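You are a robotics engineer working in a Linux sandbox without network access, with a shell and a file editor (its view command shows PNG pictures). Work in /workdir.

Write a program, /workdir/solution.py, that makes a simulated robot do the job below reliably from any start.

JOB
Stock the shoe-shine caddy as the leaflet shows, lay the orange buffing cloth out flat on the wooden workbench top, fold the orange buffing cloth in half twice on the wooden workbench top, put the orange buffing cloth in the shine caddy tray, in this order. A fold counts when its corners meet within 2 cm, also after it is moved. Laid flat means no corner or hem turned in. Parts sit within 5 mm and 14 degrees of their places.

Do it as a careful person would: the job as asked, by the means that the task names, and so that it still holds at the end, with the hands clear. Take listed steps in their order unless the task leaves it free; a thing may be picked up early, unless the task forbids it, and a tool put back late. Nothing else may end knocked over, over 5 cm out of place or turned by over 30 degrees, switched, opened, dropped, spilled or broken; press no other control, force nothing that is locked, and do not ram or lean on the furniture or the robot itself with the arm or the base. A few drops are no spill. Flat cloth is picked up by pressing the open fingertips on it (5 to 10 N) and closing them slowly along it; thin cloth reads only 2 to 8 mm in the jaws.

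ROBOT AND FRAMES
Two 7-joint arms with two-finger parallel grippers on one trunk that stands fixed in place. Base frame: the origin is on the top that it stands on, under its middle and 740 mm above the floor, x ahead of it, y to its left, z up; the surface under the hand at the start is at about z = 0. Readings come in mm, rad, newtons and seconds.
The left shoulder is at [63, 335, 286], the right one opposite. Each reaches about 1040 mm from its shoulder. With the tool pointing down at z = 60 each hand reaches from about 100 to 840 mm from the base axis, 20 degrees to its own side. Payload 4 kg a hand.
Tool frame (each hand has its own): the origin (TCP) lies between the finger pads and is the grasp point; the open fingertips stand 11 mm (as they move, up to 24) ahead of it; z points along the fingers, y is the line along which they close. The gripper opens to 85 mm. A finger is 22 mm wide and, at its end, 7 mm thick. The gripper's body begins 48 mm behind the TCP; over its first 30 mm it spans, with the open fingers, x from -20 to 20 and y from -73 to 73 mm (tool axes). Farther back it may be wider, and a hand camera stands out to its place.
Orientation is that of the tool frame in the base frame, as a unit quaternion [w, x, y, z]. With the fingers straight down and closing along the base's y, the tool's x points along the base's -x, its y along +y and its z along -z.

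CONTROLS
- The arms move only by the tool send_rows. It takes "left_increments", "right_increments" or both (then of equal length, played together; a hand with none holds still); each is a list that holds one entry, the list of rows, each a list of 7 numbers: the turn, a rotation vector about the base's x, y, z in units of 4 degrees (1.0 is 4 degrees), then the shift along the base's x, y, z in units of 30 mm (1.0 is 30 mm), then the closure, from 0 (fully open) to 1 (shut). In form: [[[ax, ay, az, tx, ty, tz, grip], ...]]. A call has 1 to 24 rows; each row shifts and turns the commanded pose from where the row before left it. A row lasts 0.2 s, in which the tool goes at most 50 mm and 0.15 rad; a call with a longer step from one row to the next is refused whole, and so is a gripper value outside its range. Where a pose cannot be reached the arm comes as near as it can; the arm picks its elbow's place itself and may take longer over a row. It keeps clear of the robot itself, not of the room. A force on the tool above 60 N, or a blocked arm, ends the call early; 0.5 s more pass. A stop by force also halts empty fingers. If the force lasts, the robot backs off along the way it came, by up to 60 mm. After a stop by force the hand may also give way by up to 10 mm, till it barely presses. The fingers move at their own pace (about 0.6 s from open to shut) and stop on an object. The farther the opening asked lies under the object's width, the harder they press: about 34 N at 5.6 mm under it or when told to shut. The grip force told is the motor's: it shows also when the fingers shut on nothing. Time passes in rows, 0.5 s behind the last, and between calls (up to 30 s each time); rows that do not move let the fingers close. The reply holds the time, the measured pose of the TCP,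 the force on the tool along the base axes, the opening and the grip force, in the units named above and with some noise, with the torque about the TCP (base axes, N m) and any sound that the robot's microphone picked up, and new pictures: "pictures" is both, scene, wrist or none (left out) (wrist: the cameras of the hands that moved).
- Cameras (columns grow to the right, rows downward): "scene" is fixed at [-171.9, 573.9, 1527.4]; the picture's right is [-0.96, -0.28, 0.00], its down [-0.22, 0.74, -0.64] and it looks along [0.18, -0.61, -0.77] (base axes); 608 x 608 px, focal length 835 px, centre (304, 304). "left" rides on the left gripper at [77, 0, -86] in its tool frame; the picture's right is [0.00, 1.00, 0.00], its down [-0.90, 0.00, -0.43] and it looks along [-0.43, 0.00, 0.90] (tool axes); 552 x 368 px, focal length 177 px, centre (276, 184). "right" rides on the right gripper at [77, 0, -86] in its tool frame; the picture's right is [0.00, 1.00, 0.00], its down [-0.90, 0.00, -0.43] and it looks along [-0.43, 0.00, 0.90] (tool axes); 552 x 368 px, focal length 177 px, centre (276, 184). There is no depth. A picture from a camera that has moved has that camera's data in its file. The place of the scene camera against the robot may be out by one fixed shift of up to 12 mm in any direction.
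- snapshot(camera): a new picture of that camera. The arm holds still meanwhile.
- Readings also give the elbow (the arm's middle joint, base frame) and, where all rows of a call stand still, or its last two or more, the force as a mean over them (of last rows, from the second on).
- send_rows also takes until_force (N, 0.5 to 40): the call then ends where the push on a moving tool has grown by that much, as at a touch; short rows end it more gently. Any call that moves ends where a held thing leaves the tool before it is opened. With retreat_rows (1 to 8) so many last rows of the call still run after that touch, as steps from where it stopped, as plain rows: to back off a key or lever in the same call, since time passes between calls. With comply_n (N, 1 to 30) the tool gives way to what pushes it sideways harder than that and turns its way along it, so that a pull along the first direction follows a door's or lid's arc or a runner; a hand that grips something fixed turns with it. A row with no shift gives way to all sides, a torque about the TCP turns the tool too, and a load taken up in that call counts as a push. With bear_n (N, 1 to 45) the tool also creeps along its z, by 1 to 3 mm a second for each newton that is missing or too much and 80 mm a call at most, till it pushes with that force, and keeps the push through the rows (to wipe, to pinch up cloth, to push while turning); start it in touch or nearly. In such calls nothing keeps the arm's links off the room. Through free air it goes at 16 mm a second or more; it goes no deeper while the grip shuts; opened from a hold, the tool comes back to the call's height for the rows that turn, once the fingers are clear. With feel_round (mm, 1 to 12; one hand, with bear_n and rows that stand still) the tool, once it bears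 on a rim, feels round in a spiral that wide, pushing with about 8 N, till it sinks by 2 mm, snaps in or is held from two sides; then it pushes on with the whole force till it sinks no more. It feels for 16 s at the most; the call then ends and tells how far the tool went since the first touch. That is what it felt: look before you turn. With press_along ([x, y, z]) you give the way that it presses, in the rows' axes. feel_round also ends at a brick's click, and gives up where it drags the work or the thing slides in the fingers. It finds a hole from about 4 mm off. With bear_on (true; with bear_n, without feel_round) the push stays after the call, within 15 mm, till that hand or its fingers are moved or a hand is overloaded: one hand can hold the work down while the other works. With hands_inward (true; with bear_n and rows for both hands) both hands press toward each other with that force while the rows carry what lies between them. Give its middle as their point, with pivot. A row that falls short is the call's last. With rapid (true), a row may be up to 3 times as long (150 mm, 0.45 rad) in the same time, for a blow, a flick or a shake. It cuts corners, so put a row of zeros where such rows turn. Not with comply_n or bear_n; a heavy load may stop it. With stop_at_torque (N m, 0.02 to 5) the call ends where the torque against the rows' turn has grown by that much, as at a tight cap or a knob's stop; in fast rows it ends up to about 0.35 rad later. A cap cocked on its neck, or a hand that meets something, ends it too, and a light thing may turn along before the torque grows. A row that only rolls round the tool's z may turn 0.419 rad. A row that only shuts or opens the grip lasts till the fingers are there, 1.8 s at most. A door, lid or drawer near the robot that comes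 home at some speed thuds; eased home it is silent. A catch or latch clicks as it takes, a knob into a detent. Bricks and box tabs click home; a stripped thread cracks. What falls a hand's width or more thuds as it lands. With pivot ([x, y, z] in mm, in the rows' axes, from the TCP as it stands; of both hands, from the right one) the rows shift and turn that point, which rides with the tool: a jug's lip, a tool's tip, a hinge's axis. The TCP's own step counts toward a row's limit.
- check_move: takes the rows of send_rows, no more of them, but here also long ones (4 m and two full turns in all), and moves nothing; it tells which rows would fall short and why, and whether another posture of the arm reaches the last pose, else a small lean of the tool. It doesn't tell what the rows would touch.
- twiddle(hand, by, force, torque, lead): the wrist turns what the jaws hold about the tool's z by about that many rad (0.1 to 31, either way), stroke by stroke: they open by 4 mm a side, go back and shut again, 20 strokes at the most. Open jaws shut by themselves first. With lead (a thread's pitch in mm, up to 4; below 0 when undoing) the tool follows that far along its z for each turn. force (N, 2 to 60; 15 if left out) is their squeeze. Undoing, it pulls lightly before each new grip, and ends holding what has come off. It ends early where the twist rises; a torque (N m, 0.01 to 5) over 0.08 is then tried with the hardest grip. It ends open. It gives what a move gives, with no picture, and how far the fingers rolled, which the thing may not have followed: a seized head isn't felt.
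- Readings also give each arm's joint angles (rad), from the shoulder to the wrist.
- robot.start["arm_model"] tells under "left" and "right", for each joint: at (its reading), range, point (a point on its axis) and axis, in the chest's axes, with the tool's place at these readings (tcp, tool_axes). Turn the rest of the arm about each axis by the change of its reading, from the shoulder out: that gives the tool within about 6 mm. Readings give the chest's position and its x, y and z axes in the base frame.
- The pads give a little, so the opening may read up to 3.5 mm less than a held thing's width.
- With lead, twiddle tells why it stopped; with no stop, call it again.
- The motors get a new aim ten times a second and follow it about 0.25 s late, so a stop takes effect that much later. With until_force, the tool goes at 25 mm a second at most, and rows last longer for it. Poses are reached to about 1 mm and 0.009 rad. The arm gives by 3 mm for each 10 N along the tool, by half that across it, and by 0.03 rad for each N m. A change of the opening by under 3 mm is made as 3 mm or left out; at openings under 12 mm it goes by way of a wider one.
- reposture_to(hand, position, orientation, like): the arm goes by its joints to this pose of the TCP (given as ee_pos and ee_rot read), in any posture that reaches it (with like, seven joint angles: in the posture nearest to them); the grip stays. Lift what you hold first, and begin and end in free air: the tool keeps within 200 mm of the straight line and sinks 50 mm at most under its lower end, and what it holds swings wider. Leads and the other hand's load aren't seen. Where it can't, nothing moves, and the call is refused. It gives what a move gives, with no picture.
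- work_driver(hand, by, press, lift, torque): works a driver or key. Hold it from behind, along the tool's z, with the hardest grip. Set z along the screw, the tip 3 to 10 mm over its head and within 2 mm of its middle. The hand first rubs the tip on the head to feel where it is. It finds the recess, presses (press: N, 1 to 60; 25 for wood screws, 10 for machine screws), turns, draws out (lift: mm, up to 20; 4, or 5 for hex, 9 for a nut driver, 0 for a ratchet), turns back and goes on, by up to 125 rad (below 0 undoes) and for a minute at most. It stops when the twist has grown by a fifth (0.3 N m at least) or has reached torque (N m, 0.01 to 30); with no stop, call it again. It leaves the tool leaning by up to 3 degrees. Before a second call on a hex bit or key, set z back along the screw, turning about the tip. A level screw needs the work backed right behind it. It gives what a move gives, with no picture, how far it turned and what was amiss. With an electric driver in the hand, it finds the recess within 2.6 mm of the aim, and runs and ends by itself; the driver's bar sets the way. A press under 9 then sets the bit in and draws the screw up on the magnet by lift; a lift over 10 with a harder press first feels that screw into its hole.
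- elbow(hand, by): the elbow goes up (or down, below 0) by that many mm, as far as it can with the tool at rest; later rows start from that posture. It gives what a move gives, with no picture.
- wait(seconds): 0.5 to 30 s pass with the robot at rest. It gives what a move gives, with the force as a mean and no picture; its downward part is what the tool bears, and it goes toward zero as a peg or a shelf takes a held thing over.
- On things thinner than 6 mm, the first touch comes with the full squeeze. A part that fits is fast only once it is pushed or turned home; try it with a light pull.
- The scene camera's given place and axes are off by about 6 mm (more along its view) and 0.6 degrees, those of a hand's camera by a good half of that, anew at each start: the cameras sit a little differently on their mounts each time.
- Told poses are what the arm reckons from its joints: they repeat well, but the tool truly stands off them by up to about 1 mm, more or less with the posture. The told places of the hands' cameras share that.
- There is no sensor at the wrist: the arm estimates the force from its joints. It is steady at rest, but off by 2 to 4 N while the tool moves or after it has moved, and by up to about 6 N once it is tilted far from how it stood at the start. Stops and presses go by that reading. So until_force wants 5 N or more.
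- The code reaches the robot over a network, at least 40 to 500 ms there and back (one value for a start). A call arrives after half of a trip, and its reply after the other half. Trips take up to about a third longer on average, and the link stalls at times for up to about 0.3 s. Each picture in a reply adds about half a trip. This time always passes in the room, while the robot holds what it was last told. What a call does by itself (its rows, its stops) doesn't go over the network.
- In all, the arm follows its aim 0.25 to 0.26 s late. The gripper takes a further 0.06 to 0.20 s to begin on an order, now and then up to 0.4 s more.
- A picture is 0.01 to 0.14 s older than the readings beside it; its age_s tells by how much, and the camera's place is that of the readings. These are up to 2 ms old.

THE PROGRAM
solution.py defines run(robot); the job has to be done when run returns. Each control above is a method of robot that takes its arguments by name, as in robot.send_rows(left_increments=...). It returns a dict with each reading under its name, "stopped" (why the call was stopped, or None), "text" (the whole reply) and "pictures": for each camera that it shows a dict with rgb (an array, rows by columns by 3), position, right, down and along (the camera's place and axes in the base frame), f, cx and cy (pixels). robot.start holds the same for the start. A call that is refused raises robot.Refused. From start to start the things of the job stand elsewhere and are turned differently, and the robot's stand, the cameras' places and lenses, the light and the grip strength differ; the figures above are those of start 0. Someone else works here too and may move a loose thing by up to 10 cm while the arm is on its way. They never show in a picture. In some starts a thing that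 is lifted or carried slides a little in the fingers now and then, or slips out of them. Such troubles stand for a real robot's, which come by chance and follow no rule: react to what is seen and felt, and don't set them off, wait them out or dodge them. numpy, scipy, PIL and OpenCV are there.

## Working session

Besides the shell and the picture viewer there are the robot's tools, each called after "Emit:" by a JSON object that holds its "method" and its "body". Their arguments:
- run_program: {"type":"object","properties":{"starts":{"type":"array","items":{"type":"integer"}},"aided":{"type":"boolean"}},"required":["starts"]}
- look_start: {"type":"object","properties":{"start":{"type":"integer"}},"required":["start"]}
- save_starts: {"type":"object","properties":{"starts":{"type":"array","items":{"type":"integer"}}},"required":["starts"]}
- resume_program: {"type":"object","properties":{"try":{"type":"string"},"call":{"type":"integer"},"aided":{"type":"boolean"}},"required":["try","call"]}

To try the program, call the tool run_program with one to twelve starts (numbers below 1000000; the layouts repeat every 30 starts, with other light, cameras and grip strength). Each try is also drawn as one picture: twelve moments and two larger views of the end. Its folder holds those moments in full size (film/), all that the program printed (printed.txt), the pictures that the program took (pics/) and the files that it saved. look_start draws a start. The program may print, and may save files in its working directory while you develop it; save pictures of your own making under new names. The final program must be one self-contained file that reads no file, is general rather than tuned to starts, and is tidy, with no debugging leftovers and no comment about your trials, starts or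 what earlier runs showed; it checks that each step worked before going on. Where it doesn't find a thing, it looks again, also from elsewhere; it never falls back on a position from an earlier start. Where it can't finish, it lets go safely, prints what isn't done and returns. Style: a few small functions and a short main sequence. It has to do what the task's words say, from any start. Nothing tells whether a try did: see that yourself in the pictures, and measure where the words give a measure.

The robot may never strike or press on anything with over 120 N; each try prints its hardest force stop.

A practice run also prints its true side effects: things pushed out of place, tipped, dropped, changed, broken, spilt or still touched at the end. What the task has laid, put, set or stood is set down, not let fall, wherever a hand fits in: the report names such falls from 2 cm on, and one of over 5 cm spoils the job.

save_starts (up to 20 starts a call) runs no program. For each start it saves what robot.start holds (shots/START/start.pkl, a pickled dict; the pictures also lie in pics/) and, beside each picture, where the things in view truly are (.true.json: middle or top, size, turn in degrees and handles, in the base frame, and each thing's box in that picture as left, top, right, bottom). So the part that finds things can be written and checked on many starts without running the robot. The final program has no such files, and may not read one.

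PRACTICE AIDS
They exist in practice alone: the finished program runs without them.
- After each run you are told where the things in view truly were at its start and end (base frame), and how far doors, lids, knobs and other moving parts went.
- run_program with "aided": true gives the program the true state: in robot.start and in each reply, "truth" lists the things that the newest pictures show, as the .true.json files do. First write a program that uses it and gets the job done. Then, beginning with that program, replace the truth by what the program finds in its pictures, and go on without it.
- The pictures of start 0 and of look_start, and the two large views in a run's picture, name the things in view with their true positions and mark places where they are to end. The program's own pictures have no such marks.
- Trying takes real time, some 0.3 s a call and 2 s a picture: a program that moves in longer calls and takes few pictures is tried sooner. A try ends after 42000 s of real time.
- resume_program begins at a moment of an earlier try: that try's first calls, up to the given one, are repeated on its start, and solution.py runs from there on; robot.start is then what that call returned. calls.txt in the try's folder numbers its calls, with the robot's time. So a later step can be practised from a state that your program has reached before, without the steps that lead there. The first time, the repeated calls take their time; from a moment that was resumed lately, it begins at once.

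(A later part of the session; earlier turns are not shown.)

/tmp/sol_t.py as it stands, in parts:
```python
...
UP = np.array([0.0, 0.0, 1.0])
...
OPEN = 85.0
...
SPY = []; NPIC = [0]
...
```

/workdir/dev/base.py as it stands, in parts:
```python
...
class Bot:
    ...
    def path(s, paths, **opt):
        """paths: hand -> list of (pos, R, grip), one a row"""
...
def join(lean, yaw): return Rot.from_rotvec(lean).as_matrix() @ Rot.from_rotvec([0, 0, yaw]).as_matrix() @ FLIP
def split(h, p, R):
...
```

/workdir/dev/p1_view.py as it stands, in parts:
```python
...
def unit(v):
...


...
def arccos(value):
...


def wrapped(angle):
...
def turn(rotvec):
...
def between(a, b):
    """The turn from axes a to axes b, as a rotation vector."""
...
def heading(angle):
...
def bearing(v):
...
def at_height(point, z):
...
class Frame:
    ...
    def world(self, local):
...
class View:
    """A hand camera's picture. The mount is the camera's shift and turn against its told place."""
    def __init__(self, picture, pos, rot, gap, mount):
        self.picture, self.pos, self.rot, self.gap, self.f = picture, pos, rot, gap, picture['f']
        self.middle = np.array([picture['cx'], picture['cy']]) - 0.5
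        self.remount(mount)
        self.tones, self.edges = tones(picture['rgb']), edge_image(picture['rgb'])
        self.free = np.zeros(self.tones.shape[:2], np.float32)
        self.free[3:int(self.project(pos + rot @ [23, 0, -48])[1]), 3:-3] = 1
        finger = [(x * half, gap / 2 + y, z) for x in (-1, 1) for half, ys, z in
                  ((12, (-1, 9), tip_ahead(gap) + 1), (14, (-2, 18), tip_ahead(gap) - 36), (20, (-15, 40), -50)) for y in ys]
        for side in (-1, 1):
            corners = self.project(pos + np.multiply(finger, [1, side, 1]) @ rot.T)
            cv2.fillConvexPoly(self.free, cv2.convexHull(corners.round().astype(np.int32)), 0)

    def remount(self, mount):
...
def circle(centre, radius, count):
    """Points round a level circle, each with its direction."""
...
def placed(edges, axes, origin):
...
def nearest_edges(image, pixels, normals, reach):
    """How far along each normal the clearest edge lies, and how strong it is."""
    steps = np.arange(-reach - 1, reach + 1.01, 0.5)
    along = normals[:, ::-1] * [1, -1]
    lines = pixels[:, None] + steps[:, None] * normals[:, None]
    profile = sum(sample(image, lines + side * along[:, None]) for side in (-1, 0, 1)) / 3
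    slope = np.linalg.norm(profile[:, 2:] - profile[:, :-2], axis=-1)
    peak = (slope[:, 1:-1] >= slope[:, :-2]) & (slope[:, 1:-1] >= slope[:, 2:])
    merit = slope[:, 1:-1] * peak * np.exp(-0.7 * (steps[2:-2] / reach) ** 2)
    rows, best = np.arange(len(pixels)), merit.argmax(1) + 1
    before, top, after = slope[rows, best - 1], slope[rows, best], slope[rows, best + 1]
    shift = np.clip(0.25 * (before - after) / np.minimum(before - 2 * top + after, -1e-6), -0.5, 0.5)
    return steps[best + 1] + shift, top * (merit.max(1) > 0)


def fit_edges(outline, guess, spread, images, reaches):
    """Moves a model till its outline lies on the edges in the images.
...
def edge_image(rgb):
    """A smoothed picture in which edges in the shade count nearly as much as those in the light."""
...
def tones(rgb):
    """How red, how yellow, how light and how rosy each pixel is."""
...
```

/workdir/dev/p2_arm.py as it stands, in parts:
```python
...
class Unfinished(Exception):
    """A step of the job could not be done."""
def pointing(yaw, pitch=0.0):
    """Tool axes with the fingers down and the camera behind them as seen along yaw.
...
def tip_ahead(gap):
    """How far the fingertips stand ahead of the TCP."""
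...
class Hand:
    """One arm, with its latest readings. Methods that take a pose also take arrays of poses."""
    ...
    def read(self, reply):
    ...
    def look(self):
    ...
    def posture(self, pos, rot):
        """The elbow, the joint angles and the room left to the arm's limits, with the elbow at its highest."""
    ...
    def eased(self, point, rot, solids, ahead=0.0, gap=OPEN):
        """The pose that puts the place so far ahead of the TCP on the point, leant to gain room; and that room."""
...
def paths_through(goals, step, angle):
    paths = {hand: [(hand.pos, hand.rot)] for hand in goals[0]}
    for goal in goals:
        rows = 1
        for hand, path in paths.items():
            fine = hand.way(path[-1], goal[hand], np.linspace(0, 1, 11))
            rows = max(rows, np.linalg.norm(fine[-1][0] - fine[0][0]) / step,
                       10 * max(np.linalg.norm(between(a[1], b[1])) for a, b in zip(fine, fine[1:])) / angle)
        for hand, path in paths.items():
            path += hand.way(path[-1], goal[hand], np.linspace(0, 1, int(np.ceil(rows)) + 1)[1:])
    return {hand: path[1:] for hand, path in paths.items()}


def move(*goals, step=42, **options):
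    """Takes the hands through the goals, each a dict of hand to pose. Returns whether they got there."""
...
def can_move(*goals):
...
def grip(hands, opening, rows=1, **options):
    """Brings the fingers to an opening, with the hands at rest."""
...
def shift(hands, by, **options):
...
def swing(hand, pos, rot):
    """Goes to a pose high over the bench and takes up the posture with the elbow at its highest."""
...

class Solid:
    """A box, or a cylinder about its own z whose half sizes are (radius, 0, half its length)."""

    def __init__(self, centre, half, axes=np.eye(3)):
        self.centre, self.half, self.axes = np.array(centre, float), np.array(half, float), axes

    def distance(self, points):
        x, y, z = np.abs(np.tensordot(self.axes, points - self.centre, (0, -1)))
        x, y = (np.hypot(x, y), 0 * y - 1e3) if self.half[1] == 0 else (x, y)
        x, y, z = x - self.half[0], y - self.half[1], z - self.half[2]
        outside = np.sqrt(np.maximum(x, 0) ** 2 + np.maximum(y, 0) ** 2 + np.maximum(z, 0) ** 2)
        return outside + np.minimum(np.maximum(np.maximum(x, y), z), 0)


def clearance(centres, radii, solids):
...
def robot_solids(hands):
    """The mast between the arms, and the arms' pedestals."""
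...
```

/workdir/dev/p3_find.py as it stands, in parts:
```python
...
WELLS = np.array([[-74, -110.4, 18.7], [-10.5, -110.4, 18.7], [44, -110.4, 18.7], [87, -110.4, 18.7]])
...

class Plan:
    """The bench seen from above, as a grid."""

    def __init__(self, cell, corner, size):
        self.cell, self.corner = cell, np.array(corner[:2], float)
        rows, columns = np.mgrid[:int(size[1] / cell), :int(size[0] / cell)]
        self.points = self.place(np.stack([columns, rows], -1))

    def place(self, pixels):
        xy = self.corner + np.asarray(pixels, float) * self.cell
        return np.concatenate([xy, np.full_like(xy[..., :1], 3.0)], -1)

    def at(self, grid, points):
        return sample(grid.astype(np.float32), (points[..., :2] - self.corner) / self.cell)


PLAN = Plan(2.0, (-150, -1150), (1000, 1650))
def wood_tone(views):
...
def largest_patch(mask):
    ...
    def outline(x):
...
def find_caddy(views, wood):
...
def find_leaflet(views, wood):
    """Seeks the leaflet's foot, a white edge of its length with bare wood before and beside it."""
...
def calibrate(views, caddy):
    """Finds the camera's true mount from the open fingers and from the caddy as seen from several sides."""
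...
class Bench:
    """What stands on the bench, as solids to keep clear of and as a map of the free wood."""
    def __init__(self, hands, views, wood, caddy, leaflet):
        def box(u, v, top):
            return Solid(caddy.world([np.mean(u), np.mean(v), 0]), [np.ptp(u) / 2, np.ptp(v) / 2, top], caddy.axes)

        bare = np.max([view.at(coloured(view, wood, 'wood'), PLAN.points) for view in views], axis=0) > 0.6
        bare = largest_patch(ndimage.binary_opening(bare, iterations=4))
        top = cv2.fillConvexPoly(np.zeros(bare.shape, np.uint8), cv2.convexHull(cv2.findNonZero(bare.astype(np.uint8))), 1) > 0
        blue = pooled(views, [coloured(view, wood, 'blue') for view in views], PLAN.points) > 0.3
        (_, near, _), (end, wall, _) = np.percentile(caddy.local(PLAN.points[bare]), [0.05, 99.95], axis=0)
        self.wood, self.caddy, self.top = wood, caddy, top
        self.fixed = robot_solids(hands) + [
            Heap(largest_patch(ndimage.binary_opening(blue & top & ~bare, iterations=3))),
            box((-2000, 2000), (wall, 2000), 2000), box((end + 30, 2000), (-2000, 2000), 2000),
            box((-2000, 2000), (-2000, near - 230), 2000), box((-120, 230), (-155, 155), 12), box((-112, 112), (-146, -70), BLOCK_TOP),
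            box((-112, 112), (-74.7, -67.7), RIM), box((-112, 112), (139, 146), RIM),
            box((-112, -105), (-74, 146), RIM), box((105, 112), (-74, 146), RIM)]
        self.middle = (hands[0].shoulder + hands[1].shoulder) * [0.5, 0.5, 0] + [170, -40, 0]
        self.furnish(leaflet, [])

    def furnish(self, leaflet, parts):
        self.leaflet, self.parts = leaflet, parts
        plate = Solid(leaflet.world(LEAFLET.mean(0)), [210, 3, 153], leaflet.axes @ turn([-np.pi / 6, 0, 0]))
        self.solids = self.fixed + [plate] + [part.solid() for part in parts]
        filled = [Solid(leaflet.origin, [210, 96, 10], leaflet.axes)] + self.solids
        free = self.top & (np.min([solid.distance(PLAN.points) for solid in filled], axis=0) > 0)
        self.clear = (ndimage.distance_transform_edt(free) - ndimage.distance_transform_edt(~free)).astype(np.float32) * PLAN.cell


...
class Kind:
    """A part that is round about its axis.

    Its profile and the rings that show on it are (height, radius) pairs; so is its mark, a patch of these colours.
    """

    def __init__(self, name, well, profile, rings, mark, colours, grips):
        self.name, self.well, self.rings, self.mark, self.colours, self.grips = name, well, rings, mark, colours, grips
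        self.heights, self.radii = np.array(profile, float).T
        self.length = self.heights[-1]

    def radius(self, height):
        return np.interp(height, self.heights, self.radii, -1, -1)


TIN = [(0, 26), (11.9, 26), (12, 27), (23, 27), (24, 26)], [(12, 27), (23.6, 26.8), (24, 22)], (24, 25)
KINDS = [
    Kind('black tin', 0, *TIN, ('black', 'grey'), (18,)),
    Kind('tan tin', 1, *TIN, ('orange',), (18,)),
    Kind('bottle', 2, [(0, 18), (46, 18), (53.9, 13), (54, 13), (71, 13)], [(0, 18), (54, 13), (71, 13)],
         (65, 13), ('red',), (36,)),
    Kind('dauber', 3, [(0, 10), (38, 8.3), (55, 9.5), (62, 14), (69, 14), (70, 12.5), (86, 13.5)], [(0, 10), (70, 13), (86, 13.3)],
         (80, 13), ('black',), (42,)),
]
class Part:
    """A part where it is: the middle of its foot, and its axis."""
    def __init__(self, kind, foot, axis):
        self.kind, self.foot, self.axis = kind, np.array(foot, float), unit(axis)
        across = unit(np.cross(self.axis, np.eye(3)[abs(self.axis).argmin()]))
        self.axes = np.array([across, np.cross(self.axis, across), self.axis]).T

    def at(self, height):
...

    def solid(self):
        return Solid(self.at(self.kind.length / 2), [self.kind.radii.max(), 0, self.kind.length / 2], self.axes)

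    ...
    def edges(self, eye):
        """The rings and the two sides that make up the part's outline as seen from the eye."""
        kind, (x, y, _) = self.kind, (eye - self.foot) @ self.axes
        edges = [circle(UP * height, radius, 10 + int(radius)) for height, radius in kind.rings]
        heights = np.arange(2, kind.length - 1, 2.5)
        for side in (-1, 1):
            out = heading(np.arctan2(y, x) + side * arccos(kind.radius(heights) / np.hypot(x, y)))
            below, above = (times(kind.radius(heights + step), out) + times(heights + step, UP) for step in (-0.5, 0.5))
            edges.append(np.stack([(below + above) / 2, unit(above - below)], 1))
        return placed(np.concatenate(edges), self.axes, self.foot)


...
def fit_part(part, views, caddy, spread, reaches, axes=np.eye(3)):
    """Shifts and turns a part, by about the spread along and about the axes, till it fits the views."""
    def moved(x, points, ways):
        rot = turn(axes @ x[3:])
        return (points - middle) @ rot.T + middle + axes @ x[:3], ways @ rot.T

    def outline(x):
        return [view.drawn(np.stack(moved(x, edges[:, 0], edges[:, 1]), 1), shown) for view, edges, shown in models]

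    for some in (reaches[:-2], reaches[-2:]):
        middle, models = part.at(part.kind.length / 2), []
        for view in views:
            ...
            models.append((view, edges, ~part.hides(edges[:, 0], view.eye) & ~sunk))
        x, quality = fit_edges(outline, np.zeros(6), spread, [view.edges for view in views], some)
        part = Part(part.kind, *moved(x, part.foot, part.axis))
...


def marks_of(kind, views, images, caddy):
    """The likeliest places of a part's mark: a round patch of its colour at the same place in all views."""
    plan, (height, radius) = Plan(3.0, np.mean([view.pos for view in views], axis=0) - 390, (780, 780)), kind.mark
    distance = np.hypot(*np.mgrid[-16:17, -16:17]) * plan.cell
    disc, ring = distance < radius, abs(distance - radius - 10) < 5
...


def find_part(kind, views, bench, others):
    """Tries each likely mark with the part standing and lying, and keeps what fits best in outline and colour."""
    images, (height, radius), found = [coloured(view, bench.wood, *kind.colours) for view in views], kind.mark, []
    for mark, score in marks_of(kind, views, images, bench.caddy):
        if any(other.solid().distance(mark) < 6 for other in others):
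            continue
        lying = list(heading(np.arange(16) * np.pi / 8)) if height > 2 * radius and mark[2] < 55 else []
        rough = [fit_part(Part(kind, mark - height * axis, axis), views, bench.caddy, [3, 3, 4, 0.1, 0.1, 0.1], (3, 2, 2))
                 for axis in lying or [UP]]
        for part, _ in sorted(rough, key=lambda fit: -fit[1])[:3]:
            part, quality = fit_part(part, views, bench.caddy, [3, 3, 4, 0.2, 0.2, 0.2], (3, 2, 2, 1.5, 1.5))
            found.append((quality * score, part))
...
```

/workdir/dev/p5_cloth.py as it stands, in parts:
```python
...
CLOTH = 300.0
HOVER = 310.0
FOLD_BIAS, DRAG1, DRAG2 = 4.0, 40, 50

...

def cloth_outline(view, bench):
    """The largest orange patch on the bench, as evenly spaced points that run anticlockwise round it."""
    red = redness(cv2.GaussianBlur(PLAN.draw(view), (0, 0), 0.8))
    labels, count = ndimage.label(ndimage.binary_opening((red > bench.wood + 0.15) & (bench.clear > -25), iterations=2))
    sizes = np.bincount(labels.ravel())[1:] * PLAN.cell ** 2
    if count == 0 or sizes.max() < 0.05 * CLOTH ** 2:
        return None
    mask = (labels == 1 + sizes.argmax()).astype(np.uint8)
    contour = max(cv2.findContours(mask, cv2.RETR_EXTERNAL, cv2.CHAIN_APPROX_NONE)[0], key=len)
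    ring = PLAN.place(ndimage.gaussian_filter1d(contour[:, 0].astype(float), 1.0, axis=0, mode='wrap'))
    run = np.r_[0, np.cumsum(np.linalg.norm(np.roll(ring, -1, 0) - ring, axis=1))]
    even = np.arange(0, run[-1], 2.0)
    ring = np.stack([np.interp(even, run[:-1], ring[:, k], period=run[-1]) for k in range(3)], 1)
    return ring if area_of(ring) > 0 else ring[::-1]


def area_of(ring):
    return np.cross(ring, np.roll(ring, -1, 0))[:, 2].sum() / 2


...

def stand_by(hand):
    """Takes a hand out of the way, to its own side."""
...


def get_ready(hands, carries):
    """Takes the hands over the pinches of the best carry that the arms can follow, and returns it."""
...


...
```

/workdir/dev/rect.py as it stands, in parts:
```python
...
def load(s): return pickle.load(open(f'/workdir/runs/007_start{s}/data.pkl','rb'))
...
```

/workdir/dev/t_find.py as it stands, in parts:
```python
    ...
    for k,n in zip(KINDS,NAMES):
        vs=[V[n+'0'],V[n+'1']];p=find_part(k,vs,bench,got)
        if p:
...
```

View /workdir/view/b.png

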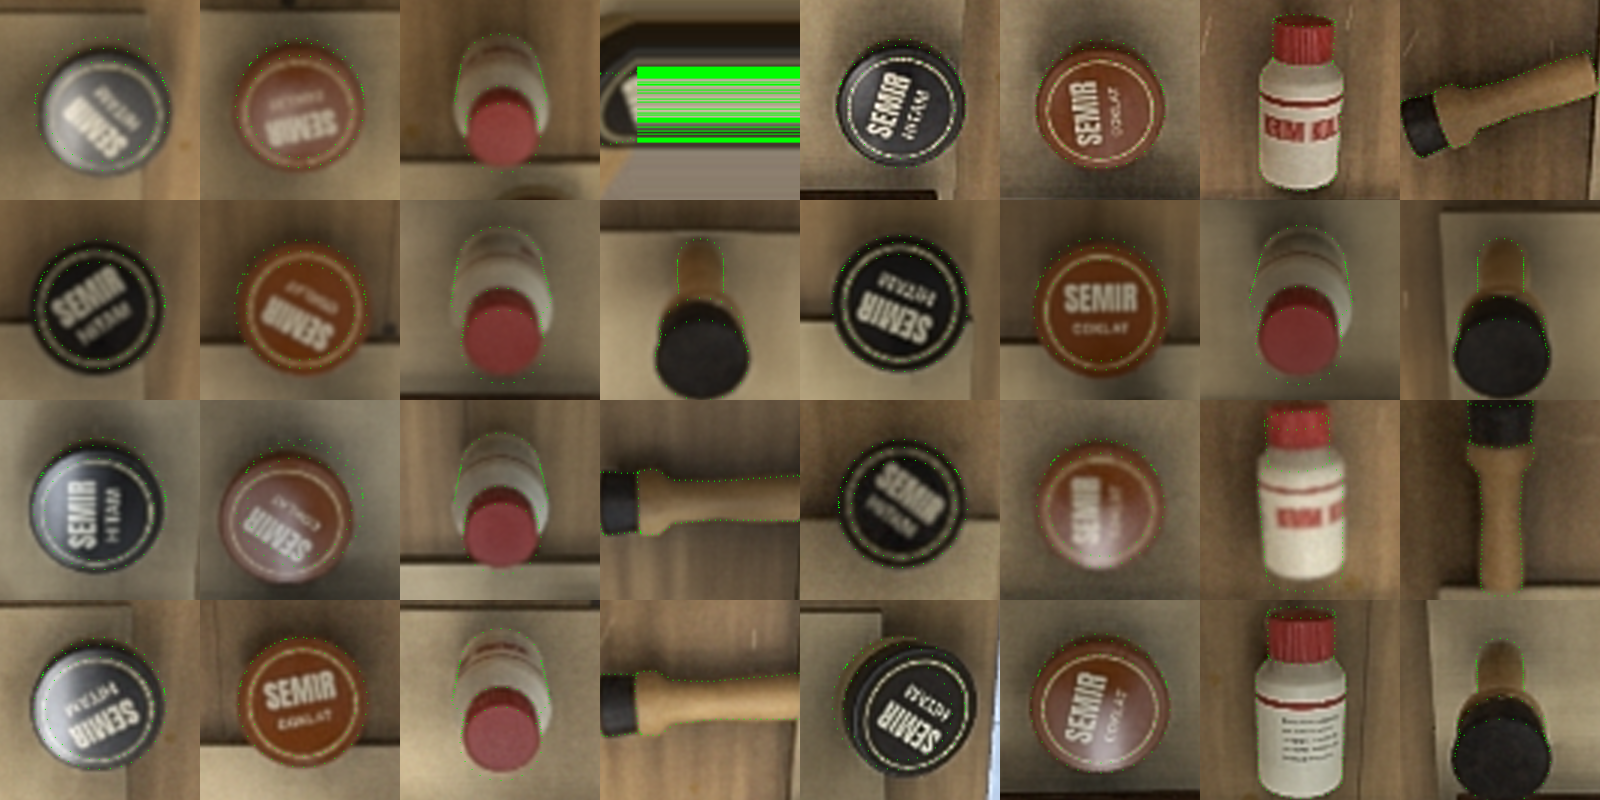

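View /workdir/view/a.jpg

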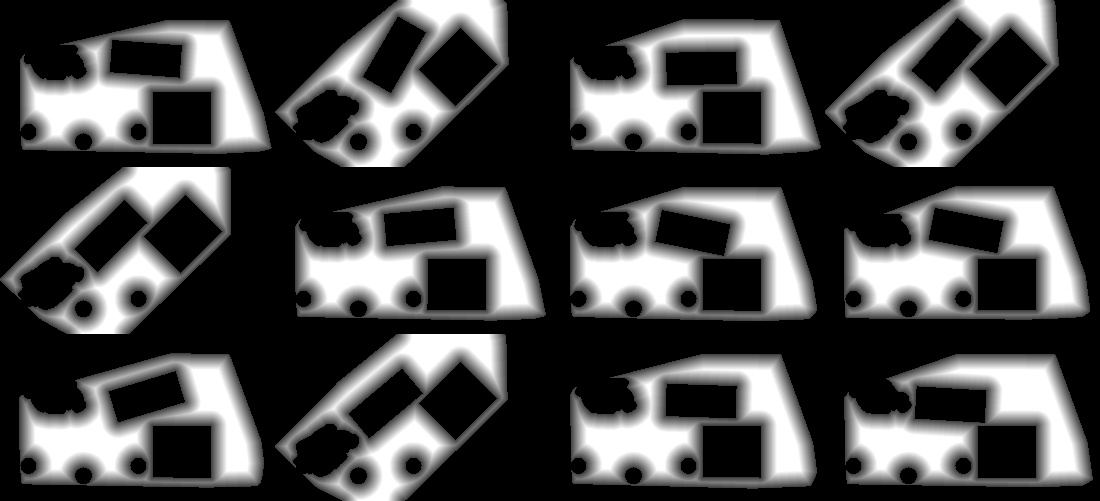

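```bash
cd /workdir; python3 - <<'E'
s=open('dev/p1_view.py').read()
s=s.replace('''    """How far along each normal the clearest edge lies, and how strong it is."""''','''    """How far along each normal the clearest edge lies (in a grey image: the clearest line), and how strong it is."""''')
s=s.replace("    slope = np.linalg.norm(profile[:, 2:] - profile[:, :-2], axis=-1)\n","    slope = profile[:, 1:-1] if image.ndim == 2 else np.linalg.norm(profile[:, 2:] - profile[:, :-2], axis=-1)\n")
s=s.replace("        self.tones, self.edges = tones(picture['rgb']), edge_image(picture['rgb'])\n","""        self.tones, self.edges = tones(picture['rgb']), edge_image(picture['rgb'])
        self.lines = 2 * np.maximum(self.edges - cv2.GaussianBlur(self.edges, (0, 0), 1.5), 0)[..., 1]
""")
open('dev/p1_view.py','w').write(s)
s=open('dev/p3_find.py').read()
s=s.replace('''    Its profile and the rings that show on it are (height, radius) pairs; so is its mark, a patch of these colours.
''','''    Its profile and the rings that show on it are (height, radius) pairs; so is its mark, a patch of these colours.
    A flat part is known by the light ring printed on its lid, a long one by its outline.
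''')
s=s.replace("self.length = self.heights[-1]\n","self.length, self.flat = self.heights[-1], self.heights[-1] < self.radii.max()\n")
s=s.replace("TIN = [(0, 26), (11.9, 26), (12, 27), (23, 27), (24, 26)], [(12, 27), (23.6, 26.8), (24, 22)], (24, 25)","TIN = [(0, 27), (24, 27)], [(24, RR)], (24, 25)")
s=s.replace("circle(UP * height, radius, 10 + int(radius))","circle(UP * height, radius, 3 * int(radius))")
s=s.replace("        for side in (-1, 1):\n            out = heading(np.arctan2(y, x)","        for side in () if kind.flat else (-1, 1):\n            out = heading(np.arctan2(y, x)")
s=s.replace("x, quality = fit_edges(outline, np.zeros(6), spread, [view.edges for view in views], some)","x, quality = fit_edges(outline, np.zeros(6), spread, [view.lines if part.kind.flat else view.edges for view in views], some)")
a=s.index("        lying = list(heading");b=s.index("        for part, _ in sorted(rough")
s=s[:a]+'''        around = heading(np.arange(16) * np.pi / 8)
        axes = [UP, *unit(UP + 0.35 * around[::3])] if kind.flat else around if mark[2] < 55 else [UP]
        rough = [fit_part(Part(kind, mark - height * axis, axis), views, bench.caddy, [3, 3, 5, 0.1, 0.1, 0.1], (4, 4, 3, 2))
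                 for axis in axes]
'''+s[b:]
s=s.replace("[3, 3, 4, 0.2, 0.2, 0.2], (3, 2, 2, 1.5, 1.5))","[4, 4, 5, 0.25, 0.25, 0.25], (4, 3, 2, 2, 1.5))")
s=s.replace("RR","21.6")
open('dev/p3_find.py','w').write(s)
s=open('dev/t_find.py').read()
s=s.replace("p=find_part(k,vs,bench,got)","p=find_part(k,vs,bench,got,T[n]['centre'])")
open('dev/t_find.py','w').write(s)
s=open('dev/p3_find.py').read()
s=s.replace("def marks_of(kind, views, images, caddy):","def marks_of(kind, views, images, caddy, near=None):")
s=s.replace("    plan, (height, radius) = Plan(3.0, np.mean([view.pos for view in views], axis=0) - 390, (780, 780)), kind.mark\n","""    middle, reach = (np.mean([view.pos for view in views], axis=0), 390) if near is None else (np.array(near), 160)
    plan, (height, radius) = Plan(3.0, middle - reach, (2 * reach, 2 * reach)), kind.mark
""")
s=s.replace("def find_part(kind, views, bench, others):","def find_part(kind, views, bench, others, near=None):").replace("in marks_of(kind, views, images, bench.caddy):","in marks_of(kind, views, images, bench.caddy, near):")
open('dev/p3_find.py','w').write(s)
E
python3 dev/t_find.py | sed 's/np.float64//g' | grep -v leaf
```

```text
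     [([6.0, -6.0, 4.0], 26), ([-0.4, -0.5, 2.0], 2), ([-1.0, 0.1, 2.9], 1), ([-0.6, -0.0, 0.0], 2)] 3.1
     [([0.4, -0.1, 0.5], 1), ([1.2, 0.1, 2.0], 2), ([-0.3, 0.3, -1.2], 1), ([-0.2, 0.2, 0.5], 2)] 3.1
     [([-0.1, 0.6, -0.2], 0), ([-0.0, -0.2, 0.9], 1), ([0.0, 0.3, -1.1], 1), ([-0.4, -0.2, -0.2], 0)] 2.8
     [([0.2, -0.9, -0.3], 0), ([0.9, -0.6, 1.8], 1), ([0.1, -0.5, 3.9], 1), ([0.5, 0.4, 1.5], 1)] 3.0
     [([0.7, -1.1, 3.6], 3), ([0.2, 0.7, 1.2], 1), ([-0.5, -0.9, 1.2], 1), ([0.0, 0.4, -1.8], -1)] 2.8
     [([-0.0, 0.7, -0.3], 1), ([0.1, 1.3, 0.9], 3), ([0.2, 0.5, 0.6], 0), ([-0.0, 0.7, 0.6], 2)] 3.0
     [([0.3, 0.0, 1.5], 3), ([-0.6, 0.1, 0.5], 0), ([-0.6, 0.8, -2.5], 1), ([-0.5, 0.4, 0.2], 3)] 3.7
     [([1.4, 0.0, 7.4], 7), ([1.6, -0.2, 2.2], 2), ([0.7, -0.6, 1.5], 0), ([0.7, -0.3, 0.8], 1)] 3.6
     [([-0.8, 0.6, 0.4], 1), ([-0.6, 0.5, 1.2], 2), ([-0.3, 0.6, 0.3], 0), ([0.1, -0.5, 0.6], 1)] 3.1
     [([0.2, -0.9, 1.7], 2), ([-0.2, -0.3, 0.6], 1), ([0.0, 0.4, -1.9], 1), ([0.4, -0.6, 0.6], 1)] 2.9
     [([1.1, -0.2, 1.9], 4), ([-0.1, 0.3, 0.5], 2), ([0.3, 2.0, 4.4], 4), ([0.1, 0.7, 0.1], 1)] 3.2
     [([0.5, 0.1, 1.5], 2), ([-0.3, 0.4, 0.2], -1), ([0.0, -0.5, 1.2], 1), ([0.7, 0.7, 0.4], 1)] 3.3
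```

```bash
cd /workdir
python3 - <<'E'
s=open('dev/p3_find.py').read()
s=s.replace("def __init__(self, name, well, profile, rings, mark, colours, grips):\n        self.name, self.well, self.rings, self.mark, self.colours, self.grips = name, well, rings, mark, colours, grips",
"def __init__(self, name, well, profile, rings, mark, colours, grip):\n        self.name, self.well, self.rings, self.mark, self.colours, self.grip = name, well, rings, mark, colours, grip")
s=s.replace("self.length, self.flat = self.heights[-1], self.heights[-1] < self.radii.max()\n","self.length, self.width = self.heights[-1], 2 * self.radii.max()\n        self.flat = self.length < self.width\n")
s=s.replace("[self.kind.radii.max(), 0,","[self.kind.width / 2, 0,")
s=s.replace("Kind('black tin', 0, *TIN, ('black', 'grey'), (18,))","Kind('black tin', WELLS[0], *TIN, ('black', 'grey'), 17)").replace("Kind('tan tin', 1, *TIN, ('orange',), (18,))","Kind('tan tin', WELLS[1], *TIN, ('orange',), 17)")
s=s.replace("Kind('bottle', 2,","Kind('bottle', WELLS[2],").replace("('red',), (36,))","('red',), 36)").replace("Kind('dauber', 3,","Kind('dauber', WELLS[3],").replace("('black',), (42,))","('black',), 65)")
s=s.replace("across = unit(np.cross(self.axis, np.eye(3)[abs(self.axis).argmin()]))","across = unit(np.cross(UP if abs(self.axis[2]) < 0.8 else [0, 1, 0], self.axis))")
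s=s.replace("""    def solid(self):
        return Solid(self.at""","""    def placed(self, pos, rot):
        return Part(self.kind, pos + rot @ self.foot, rot @ self.axis)

    def solid(self):
        return Solid(self.at""")
s=s.replace("box((end + 30, 2000)","box((min(end, 530) + 20, 2000)")
open('dev/p3_find.py','w').write(s)
s=open('dev/p2_arm.py').read()
s=s.replace('''class Solid:''','''def poses_along(hand, poses):
    """The places and the axes of the tool at short steps along a way."""
    steps = [step for a, b in zip(poses, poses[1:]) for step in hand.way(a, b, np.linspace(0, 1, 13))]
    return tuple(np.array(values) for values in zip(*steps))


def travel(hand, pose, solids, high=False):
    """Takes a hand to a pose, over whatever stands between. By the high way the arm also takes up its best posture."""
    for up in () if high else (0, 60, 130):
        way = [(at_height(pos, max(hand.pos[2], pose[0][2]) + up), rot) for pos, rot in ((hand.pos, hand.rot), pose)]
        goals = [{hand: step} for step in way + [pose]]
        if hand.room(*poses_along(hand, way), hand.opening, solids).min() > 12 and can_move(*goals):
            return move(*goals)
    over = [hand.eased(at_height(pos, max(pos[2], HOVER)), rot, solids)[:2] for pos, rot in ((hand.pos, hand.rot), pose)]
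    return move({hand: over[0]}) and swing(hand, *over[1]) and move({hand: pose})


def look_from(hand, point, yaw, solids, high=False):
    hand.opening = OPEN
    travel(hand, hand.eased(point, pointing(yaw), solids)[:2], solids, high)
    return hand.look()


class Solid:''')
s=s.replace("LEANS = ","HOVER = 310.0\nLEANS = ",1)
s=s.replace("    for goal in goals:\n        rows = 1\n","    for goal in goals:\n        rows = 1\n")
open('dev/p2_arm.py','w').write(s)
E
cat > dev/p4_stock.py <<'E'


# ---------------------------------------------------------------- stocking the caddy

SLAB = Solid([0, 0, -500], [3000, 3000, 500])
SPINS = np.radians(np.arange(0, 360, 10))


def survey(hands):
    """Looks the bench over, finds what stands on it and calibrates the right hand's camera."""
    hand, solids, views = hands[1], robot_solids(hands), []
    move({hand: hand.eased(at_height(hand.pos, 400), hand.rot, solids)[:2] for hand in hands})
    stand_by(hands[0])
    for x, y, yaw in ((300, -620, 1.6), (300, -250, 3.1), (230, -100, 3.1), (480, -420, 2.4), (150, -700, 2.2), (330, 0, 3.8)):
        views.append(look_from(hand, np.array([x, y, 430.0]), yaw, solids, high=True))
        wood = wood_tone(views)
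        caddy, leaflet = (find(views, wood) if len(views) > 2 else None for find in (find_caddy, find_leaflet))
        if caddy and leaflet:
            break
    else:
        raise Unfinished('the caddy and the leaflet are not both to be seen')
    solids = Bench(hands, views, wood, caddy, leaflet).solids
    near = [look_from(hand, caddy.world(place), caddy.yaw + turned, solids, high=turned > 4)
            for place, turned in (((30, -70, 190), 4.5), ((60, -110, 160), 3.1), ((20, -130, 180), 1.8), ((170, -20, 260), 3.1))]
    hand.mount, caddy, quality = calibrate(near, caddy)
    if quality < 0.3:
        raise Unfinished('the wells of the caddy are not to be made out')
    for view in views:
        view.remount(hand.mount)
    return Bench(hands, views, wood, caddy, find_leaflet(views, wood) or leaflet)


def find_parts(hand, bench, place):
    """Looks over the bench round a place in the caddy's frame, and notes the parts that are seen."""
    views = [look_from(hand, bench.caddy.world(np.add(place, [0, v, 320])), bench.caddy.yaw + np.pi + turned, bench.solids, v > 0)
             for v, turned in ((70, -0.3), (-100, 0.3))]
    found = []
    for kind in KINDS:
        part = find_part(kind, views, bench, found)
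        found += [part] if part else []
    note('parts', found, views)
    bench.furnish(bench.leaflet, found + [part for part in bench.parts if part.kind not in [new.kind for new in found]])
    return found


def look_closely(hand, bench, part):
    """The part as it is seen from two sides close by, if it is still about there; and the two views."""
    middle, others = part.at(part.kind.mark[0]), [other for other in bench.parts if other is not part]
    outward = bearing(middle - hand.shoulder)
    views = [look_from(hand, at_height(middle, 165), outward + np.pi + turned, bench.solids, turned > 0) for turned in (1.2, -1.2)]
    part = find_part(part.kind, views, bench, others, middle)
    note('close', [part], views)
    bench.furnish(bench.leaflet, others + ([part] if part else []))
    return part, views


def locate(hand, bench, kind):
    """Looks for a part where it was seen last, and then all round the caddy."""
    for place in (None, (190, 0, 0), (60, 20, 0), (330, 60, 0), (200, 200, 0), (-180, 120, 0)):
        for part in bench.parts if place is None else find_parts(hand, bench, place):
            if part.kind is kind:
                part, views = look_closely(hand, bench, part)
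                if part:
                    return part, views
    raise Unfinished(f'the {kind.name} is not to be seen')


def seated(part, caddy):
    off = part.foot - caddy.world(part.kind.well)
    return np.hypot(*off[:2]) < 3.5 and abs(off[2]) < 5 and part.axis[2] > np.cos(0.17)


def grasp_on(part, spin, pitch, depth):
    """The pose that holds a part so far in from the fingertips, pitched against its axis and spun about it."""
    rot = part.axes @ pointing(spin, pitch)
    return part.at(part.kind.grip) - (tip_ahead(part.kind.width) - depth) * rot[..., 2], rot


def best_spins(hand, pos, rot, gaps, back, solids, least):
    """The indices and the merits of the best of these poses, which have to leave room also so far back."""
    room = np.min([hand.room(pos + share * back, rot, gap, solids) for gap in gaps for share in (0, 0.2, 1)], axis=0)
    merit = 30 * np.log(np.clip(room, 0.1, 4 * least) / least) + np.minimum(hand.posture(pos, rot)[2], 25) - 30 * arccos(-rot[:, 2, 2])
    return [(k, merit[k]) for k in np.argsort(-merit) if room[k] > least][:8]


def transfers_for(hand, part, goal, solids):
    """The ways to take a part to its goal, best first, as (grasp, pose over the goal)."""
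    kind, found = part.kind, []
    pitches = np.radians(range(-30, 31, 6) if kind.flat else range(-90, 91, 15))
    for pitch, depth in product(pitches, (7, 4.5, 2) if kind.flat else (16, 10, 5)):
        take, give = (grasp_on(place, SPINS, pitch, depth) for place in (part, goal))
        takes = best_spins(hand, *take, (kind.width, min(OPEN, kind.width + 28)), -70 * take[1][..., 2], solids, 2.5)
        gives = best_spins(hand, *give, (kind.width + 5,), 60 * UP, solids, 1.0) if takes else []
        twists = [hand.posture(*poses)[1][:, 6] for poses in (take, give)]
        found += [(a + b + 3 * min(depth, 12) - 15 * abs(pitch) - 8 * abs(twists[0][i] - twists[1][j]),
                   (SPINS[i], pitch, depth), (give[0][j], give[1][j])) for (i, a), (j, b) in product(takes, gives)]
    return [transfer[1:] for transfer in sorted(found, key=lambda transfer: -transfer[0])]


def carry_way(hand, part, take, give, solids):
    """The lowest way on which the hand and the part in it clear everything, or None."""
    held = (part.at(np.linspace(12, part.kind.length - 12, 3)) - take[0]) @ take[1]
    for up in (45, 75, 110, 150, 200):
        way = [(at_height(pos, max(take[0][2], give[0][2]) + up), rot) for pos, rot in (take, give)]
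        pos, rot = poses_along(hand, way)
        if min(hand.room(pos, rot, part.kind.width, solids).min(),
               clearance(held @ rot.transpose(0, 2, 1) + pos[:, None], part.kind.width / 2, solids).min()) > 8:
            return way + [(give[0] + 32 * UP, give[1])]
    return None


def reach_for(hand, part, goal, solids):
    """Takes the open hand to a place before the part from which the arm can go through with it."""
    tried = 0
    for grasp, give in transfers_for(hand, part, goal, solids)[:60]:
        take = grasp_on(part, *grasp)
        way = carry_way(hand, part, take, give, solids)
        if way and tried < 4:
            tried += 1
            hand.opening = min(OPEN, part.kind.width + 28)
            if (travel(hand, (take[0] - 70 * take[1][:, 2], take[1]), solids + [part.solid()], high=tried > 1)
                    and can_move(*[{hand: pose} for pose in [take] + way + [give]])):
                note('plan', grasp, take, give, way)
                return grasp, way
    return None, None


def pick_up(hand, bench, part, views, grasp):
    """Looks once more and takes the part. Returns it as it sits in the tool's frame, or None."""
    view, spread = hand.look(), [2, 2, 3, 0.08, 0.08, 0.08]
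    alone, quality = fit_part(part, [view], bench.caddy, spread, (6, 4, 3, 2))
    seen = fit_part(part, views + [view], bench.caddy, spread, (5, 4, 3, 2, 2))[0]
    note('near', [alone, seen], [view], quality)
    if quality < 0.35:
        return None
    rot = turn(np.cross(part.axis, seen.axis)) @ hand.rot
    pos = seen.at(seen.kind.grip) - (tip_ahead(seen.kind.width) - grasp[2]) * rot[:, 2]
    if move({hand: (pos - 45 * rot[:, 2], rot)}, step=20) and move({hand: (pos, rot)}, step=5, until_force=10):
        grip([hand], 0)
        if abs(hand.gap - part.kind.width + 2) < 5:
            held = seen.placed(-hand.rot.T @ hand.pos, hand.rot.T)
            return Part(held.kind, held.foot * [1, 0, 1], held.axis * [1, 0, 1])
    return None


def seat(hand, bench, held):
    """Sees how the part sits in the fingers, and lowers it into its well, feeling for it if it meets the rim."""
    view, expected = hand.look(), held.placed(hand.pos, hand.rot)
    fits = [fit_part(Part(held.kind, expected.foot - slid * UP, expected.axis), [view], bench.caddy,
                     [3, 0.3, 3, 0.01, 0.08, 0.01], (9, 6, 4, 3, 2, 2), hand.rot) for slid in (0, 5, 10)]
    part, quality = max(fits, key=lambda fit: fit[1])
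    note('held', [expected, part], [view], quality)
    part, well = part if quality > 0.3 else expected, bench.caddy.world(held.kind.well)
    upright = turn(np.cross(part.axis, UP))
    pos, rot = well + upright @ (hand.pos - part.foot), upright @ hand.rot
    if not move({hand: (pos + 18 * UP, rot)}, step=10):
        return
    move({hand: (pos - UP, rot)}, step=2, until_force=6)
    note('down', hand.pos - pos)
    if hand.pos[2] > pos[2] + 6 and hand.gap > 10:
        grip([hand], 0, rows=2, bear_n=7, feel_round=4, press_along=[0, 0, -1])
        note('felt', hand.pos - pos)


def stock(hand, bench, kind):
    """Puts a part in its well, and tries again till it is seen to sit there."""
    goal = Part(kind, bench.caddy.world(kind.well) + 2.5 * UP, UP)
    for _ in range(7):
        part, views = locate(hand, bench, kind)
        if seated(part, bench.caddy):
            return
        solids = [SLAB] + bench.standing + [other.solid() for other in bench.parts if other is not part]
        grasp, way = reach_for(hand, part, goal, solids)
        if not grasp:
            raise Unfinished(f'the hand cannot get at the {kind.name}')
        held = pick_up(hand, bench, part, views, grasp)
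        if held and move(*[{hand: pose} for pose in way], step=25):
            seat(hand, bench, held)
            bench.furnish(bench.leaflet, [goal if other is part else other for other in bench.parts])
        grip([hand], max(hand.opening, kind.width + 5), rows=3)
        shift([hand], 70 * UP, step=12)
    raise Unfinished(f'the {kind.name} does not sit in its well')
E
python3 - <<'E'
s=open('/workdir/dev/p3_find.py').read()
s=s.replace("        self.solids = self.fixed + [plate] + [part.solid() for part in parts]\n","        self.standing = self.fixed + [plate]\n        self.solids = self.standing + [part.solid() for part in parts]\n")
open('/workdir/dev/p3_find.py','w').write(s)
s=open('/workdir/dev/p5_cloth.py').read()
a=s.index('def stand_by');b=s.index('def get_ready')
sb=s[a:b];s=s[:a]+s[b:]
a=s.index('class Plan:');b=s.index('def area_of')
s=s[:a]+'''def cloth_outline(view, bench):
    """The largest orange patch on the bench, as evenly spaced points that run anticlockwise round it."""
    orange = cv2.GaussianBlur(view.at((view.tones[..., 0] - bench.wood[0]) * view.free, PLAN.points), (0, 0), 0.6) > 0.15
    mask = largest_patch(ndimage.binary_opening(orange & (bench.clear > -25), iterations=2))
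    if mask.sum() * PLAN.cell ** 2 < 0.05 * CLOTH ** 2:
        return None
    contour = max(cv2.findContours(mask.astype(np.uint8), cv2.RETR_EXTERNAL, cv2.CHAIN_APPROX_NONE)[0], key=len)
    ring = PLAN.place(ndimage.gaussian_filter1d(contour[:, 0].astype(float), 1.0, axis=0, mode='wrap'))
    run = np.r_[0, np.cumsum(np.linalg.norm(np.roll(ring, -1, 0) - ring, axis=1))]
    even = np.arange(0, run[-1], 2.0)
    ring = np.stack([np.interp(even, run[:-1], ring[:, k], period=run[-1]) for k in range(3)], 1)
    return ring if area_of(ring) > 0 else ring[::-1]


'''+s[b:]
s=s.replace("HOVER = 310.0\n","")
open('/workdir/dev/p5_cloth.py','w').write(s)
s=open('/workdir/dev/p2_arm.py').read()
s=s.replace("def poses_along",sb+"def poses_along",1)
open('/workdir/dev/p2_arm.py','w').write(s)
E
cat > dev/x_spy.py <<'E'


# ---- dev only: truth bookkeeping, logging
import pickle, sys
LOG = open('log.txt', 'w', buffering=1); CALLS = open('moves.txt', 'w', buffering=1); SPY = []; DATA = []
def log(*a): print(*a, file=LOG); print('#', *a, file=CALLS)
def r0(x): return np.round(np.asarray(x, float)).astype(int).tolist()
def r1(x): return np.round(np.asarray(x, float), 1).tolist()
class Spy:
    def __init__(s, robot):
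        s.r = robot; s.start = robot.start; s.Refused = robot.Refused; s.T = {}; s.t = 0; s.n = 0; s.note(robot.start); SPY.append(s)
    def note(s, rep):
        for t in rep.get('truth') or []: s.T[t['name']] = t
        s.t = rep.get('time_s', s.t); s.last = rep
        for l in rep['text'].split('\n'):
            if l and not l.startswith(('time_s', 'left_', 'right_', 'chest', 'taken', 'left joints', 'right joints')) and 'changed by as much' not in l and 'every row' not in l:
                log('  !', s.t, l.replace('out of reach, approached as far as the arm can', 'short')[:170])
        return rep
    def __getattr__(s, name):
        def call(**k):
            try: rep = s.note(getattr(s.r, name)(**k))
            except s.Refused as e: log('  ! refused', name, str(e)[:150]); raise
            s.n += 1; f = sys._getframe(1); who = []
            while f and len(who) < 2:
                if f.f_code.co_name not in ('send', 'move', 'grip', 'shift', '<listcomp>', '<genexpr>'): who.append(f.f_code.co_name)
                f = f.f_back
            hs = [h for h in ('left', 'right') if (h + '_increments' in k or k.get('hand') == h) and h + '_ee_pos' in rep]
            print(s.n, s.t, '<'.join(who), name[:4], {a: b for a, b in k.items() if np.isscalar(b) and a != 'hand'} or '', 'STOP' if rep.get('stopped') else '',
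                  *[f"{h[0]}{r1(rep[h + '_ee_pos'])} F{r0(rep[h + '_contact_force'])} g{rep[h + '_finger_gap']} q{r1(rep[h + '_joint angles'])}" for h in hs], file=CALLS)
            return rep
        return call
TRUE = dict(zip([k.name for k in KINDS], ('black polish tin', 'tan polish tin', 'leather cream bottle', 'polish dauber')))
def part_error(p):
    if p is None: return None
    t = SPY[0].T.get(TRUE[p.kind.name]); c = p.at(p.kind.length / 2); tilt = round(float(np.degrees(arccos(p.axis[2]))))
    return (p.kind.name[:3], r1(c - t['centre']), tilt, t['tilt']) if t else (p.kind.name[:3], r0(c), tilt)
def note_stock(tag, *a):
    spy = SPY[0]
    if tag in ('parts', 'close', 'near', 'held'):
        log(tag, round(spy.t), *[part_error(p) for p in a[0]], r1(np.multiply(a[2:], 100)) or '')
        DATA.append(dict(tag=tag, t=spy.t, parts=[p and (p.kind.name, p.foot, p.axis) for p in a[0]], T=dict(spy.T), views=[(v.picture, v.pos, v.rot, v.gap) for v in a[1]]))
    elif tag == 'plan': log(' plan', round(spy.t), r0(np.degrees(a[0][:2])), a[0][2], 'take z', r1(a[1][1][:, 2]), 'give z', r1(a[2][1][:, 2]), 'y', r1(a[2][1][:, 1]), 'high', r0(a[3][0][0][2]))
    else: log(' ', tag, round(spy.t), r1(a[0]))
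E
cat > dev/x_stock.py <<'E'
note = note_stock
def run(robot):
    spy = Spy(robot); hands = [Hand(spy, s) for s in ('left', 'right')]; bench = None
    try:
        bench = survey(hands); T = spy.T
        e = lambda F, t: (r1(F.origin[:2] - t['centre'][:2]), r1(np.degrees(wrapped(F.yaw - np.radians(t['yaw'])))))
        if T: log('survey', spy.t, e(bench.caddy, T['wooden shine caddy']), e(bench.leaflet, T['caddy leaflet']), r1(hands[1].mount[:3]))
        for kind in KINDS: stock(hands[1], bench, kind)
        log('done', spy.t)
    except Exception:
        import traceback; log(traceback.format_exc()[-500:])
    if bench: pickle.dump((DATA, hands[1].mount, bench.wood, [*bench.caddy.origin[:2], bench.caddy.yaw]), open('data.pkl', 'wb'))
E
cat > dev/t_stock.py <<'E'
# offline: plan all transfers from true poses
import sys,pickle,time,json,glob;sys.path.insert(0,'/workdir/dev')
from rect import load
for f in('p0_head','p1_view','p2_arm','p3_find','p4_stock'): exec(open(f'/workdir/dev/{f}.py').read())
M=pickle.load(open('/workdir/dev/mounts.pkl','rb'));SS=[int(a) for a in sys.argv[1:]] or sorted(M)
class R: pass
NAMES=('black polish tin','tan polish tin','leather cream bottle','polish dauber')
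for s in SS:
    D,T=load(s);r=R();r.start=pickle.load(open(f'/workdir/shots/{s}/start.pkl','rb'));hands=[Hand(r,x) for x in('left','right')];h=hands[1]
    V={d['tag']:View(d['pic'],d['pos'],d['rot'],d['gap'],M[s]) for d in D if d['side']=='right'}
    wide=[V[k] for k in('survey','bench3','bench4')];wood=wood_tone(wide);caddy=find_caddy(wide,wood);bench=Bench(hands,wide,wood,caddy,find_leaflet(wide,wood))
    P=[find_part(k,[V[n+'0'],V[n+'1']],bench,[],T[n]['centre']) for k,n in zip(KINDS,NAMES)];o=[];t0=time.time()
    for i,k in enumerate(KINDS):
        goal=Part(k,caddy.world(k.well)+2.5*UP,UP);sol=[SLAB]+bench.standing+[p.solid() for p in P if p is not P[i]];tr=transfers_for(h,P[i],goal,sol)
        for n,(g,give) in enumerate(tr[:60]):
            take=grasp_on(P[i],*g);w=carry_way(h,P[i],take,give,sol)
            if w:o.append(f"{len(tr)}/{n} p{np.degrees(g[1]):.0f} d{g[2]} lean{np.degrees(arccos(-take[1][2,2])):.0f} y{np.degrees(bearing(give[1][:,1])-caddy.yaw)%180:.0f} r{h.room(*take,k.width,sol):.1f},{h.room(*give,k.width+5,sol):.1f} h{w[0][0][2]:.0f}");break
        else:o.append(f'NONE {len(tr)}')
        P[i]=goal
    print(s,' | '.join(o),round(time.time()-t0))
E
python3 dev/t_stock.py
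```

```text
1 352/0 p30 d2 lean4 y40 r19.3,5.1 h98 | 896/0 p-18 d4.5 lean18 y40 r10.7,4.4 h128 | 1574/0 p0 d16 lean1 y50 r23.9,5.3 h109 | 73/0 p-75 d5 lean12 y40 r7.2,6.4 h136 2
2 1984/0 p0 d7 lean1 y145 r10.4,4.2 h96 | 1952/0 p0 d7 lean3 y145 r11.5,3.9 h126 | NONE 0 | 21/0 p-60 d5 lean28 y25 r6.3,1.7 h140 2
3 336/0 p-30 d2 lean9 y30 r13.1,5.1 h98 | 896/0 p18 d4.5 lean19 y40 r10.3,4.4 h163 | 1622/0 p0 d16 lean1 y50 r18.7,5.3 h109 | 1753/0 p0 d16 lean0 y130 r40.5,4.9 h138 2
6 1000/0 p-18 d4.5 lean6 y145 r11.1,4.4 h98 | 1217/1 p-12 d4.5 lean7 y135 r13.6,3.6 h163 | 1602/0 p0 d16 lean2 y105 r19.0,7.0 h109 | 1368/0 p0 d16 lean1 y105 r45.9,13.4 h138 2
12 1984/0 p0 d7 lean3 y165 r12.5,4.2 h96 | 1968/0 p0 d7 lean1 y35 r10.5,3.9 h126 | 1552/0 p0 d16 lean1 y125 r21.6,7.1 h109 | 4/2 p-75 d5 lean14 y165 r4.0,1.5 h136 2
14 352/0 p-30 d2 lean9 y30 r10.5,5.1 h98 | 896/0 p18 d4.5 lean17 y140 r10.0,3.3 h128 | 96/0 p-75 d10 lean14 y110 r6.9,5.5 h105 | 73/0 p-75 d5 lean13 y140 r7.3,6.3 h136 2
16 352/0 p30 d4.5 lean30 y40 r12.1,3.0 h96 | 896/0 p18 d4.5 lean15 y140 r11.4,3.2 h163 | 1652/0 p0 d16 lean1 y50 r17.4,5.3 h109 | 73/0 p-75 d5 lean14 y40 r6.5,6.4 h136 2
18 368/0 p-30 d2 lean7 y30 r18.0,5.1 h98 | 896/0 p12 d4.5 lean14 y40 r10.6,5.2 h128 | 64/0 p-75 d10 lean16 y110 r6.6,5.6 h105 | 1740/0 p0 d16 lean1 y130 r41.3,4.9 h138 2
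20 352/0 p30 d2 lean19 y30 r14.0,5.1 h98 | 896/0 p-18 d4.5 lean20 y40 r10.8,4.4 h128 | 80/0 p-75 d10 lean15 y40 r6.4,6.0 h105 | 1786/0 p0 d16 lean1 y130 r40.1,4.9 h138 2
22 1984/0 p0 d7 lean3 y165 r10.7,4.2 h96 | 1952/0 p0 d7 lean1 y35 r10.0,3.9 h126 | 1536/0 p0 d16 lean1 y105 r17.4,7.0 h109 | 1368/0 p0 d16 lean1 y105 r44.5,13.5 h138 2
23 336/0 p30 d2 lean29 y40 r15.1,5.1 h163 | 896/0 p-18 d4.5 lean4 y40 r11.3,4.4 h163 | 1619/0 p0 d16 lean4 y50 r24.3,5.3 h109 | 1704/0 p0 d16 lean1 y60 r42.7,8.1 h138 2
26 352/0 p30 d2 lean28 y40 r13.4,5.1 h98 | 896/0 p18 d4.5 lean2 y140 r10.0,3.2 h128 | 64/0 p-75 d10 lean16 y110 r7.3,5.5 h105 | 1758/0 p0 d16 lean1 y130 r37.3,4.9 h138 2
```

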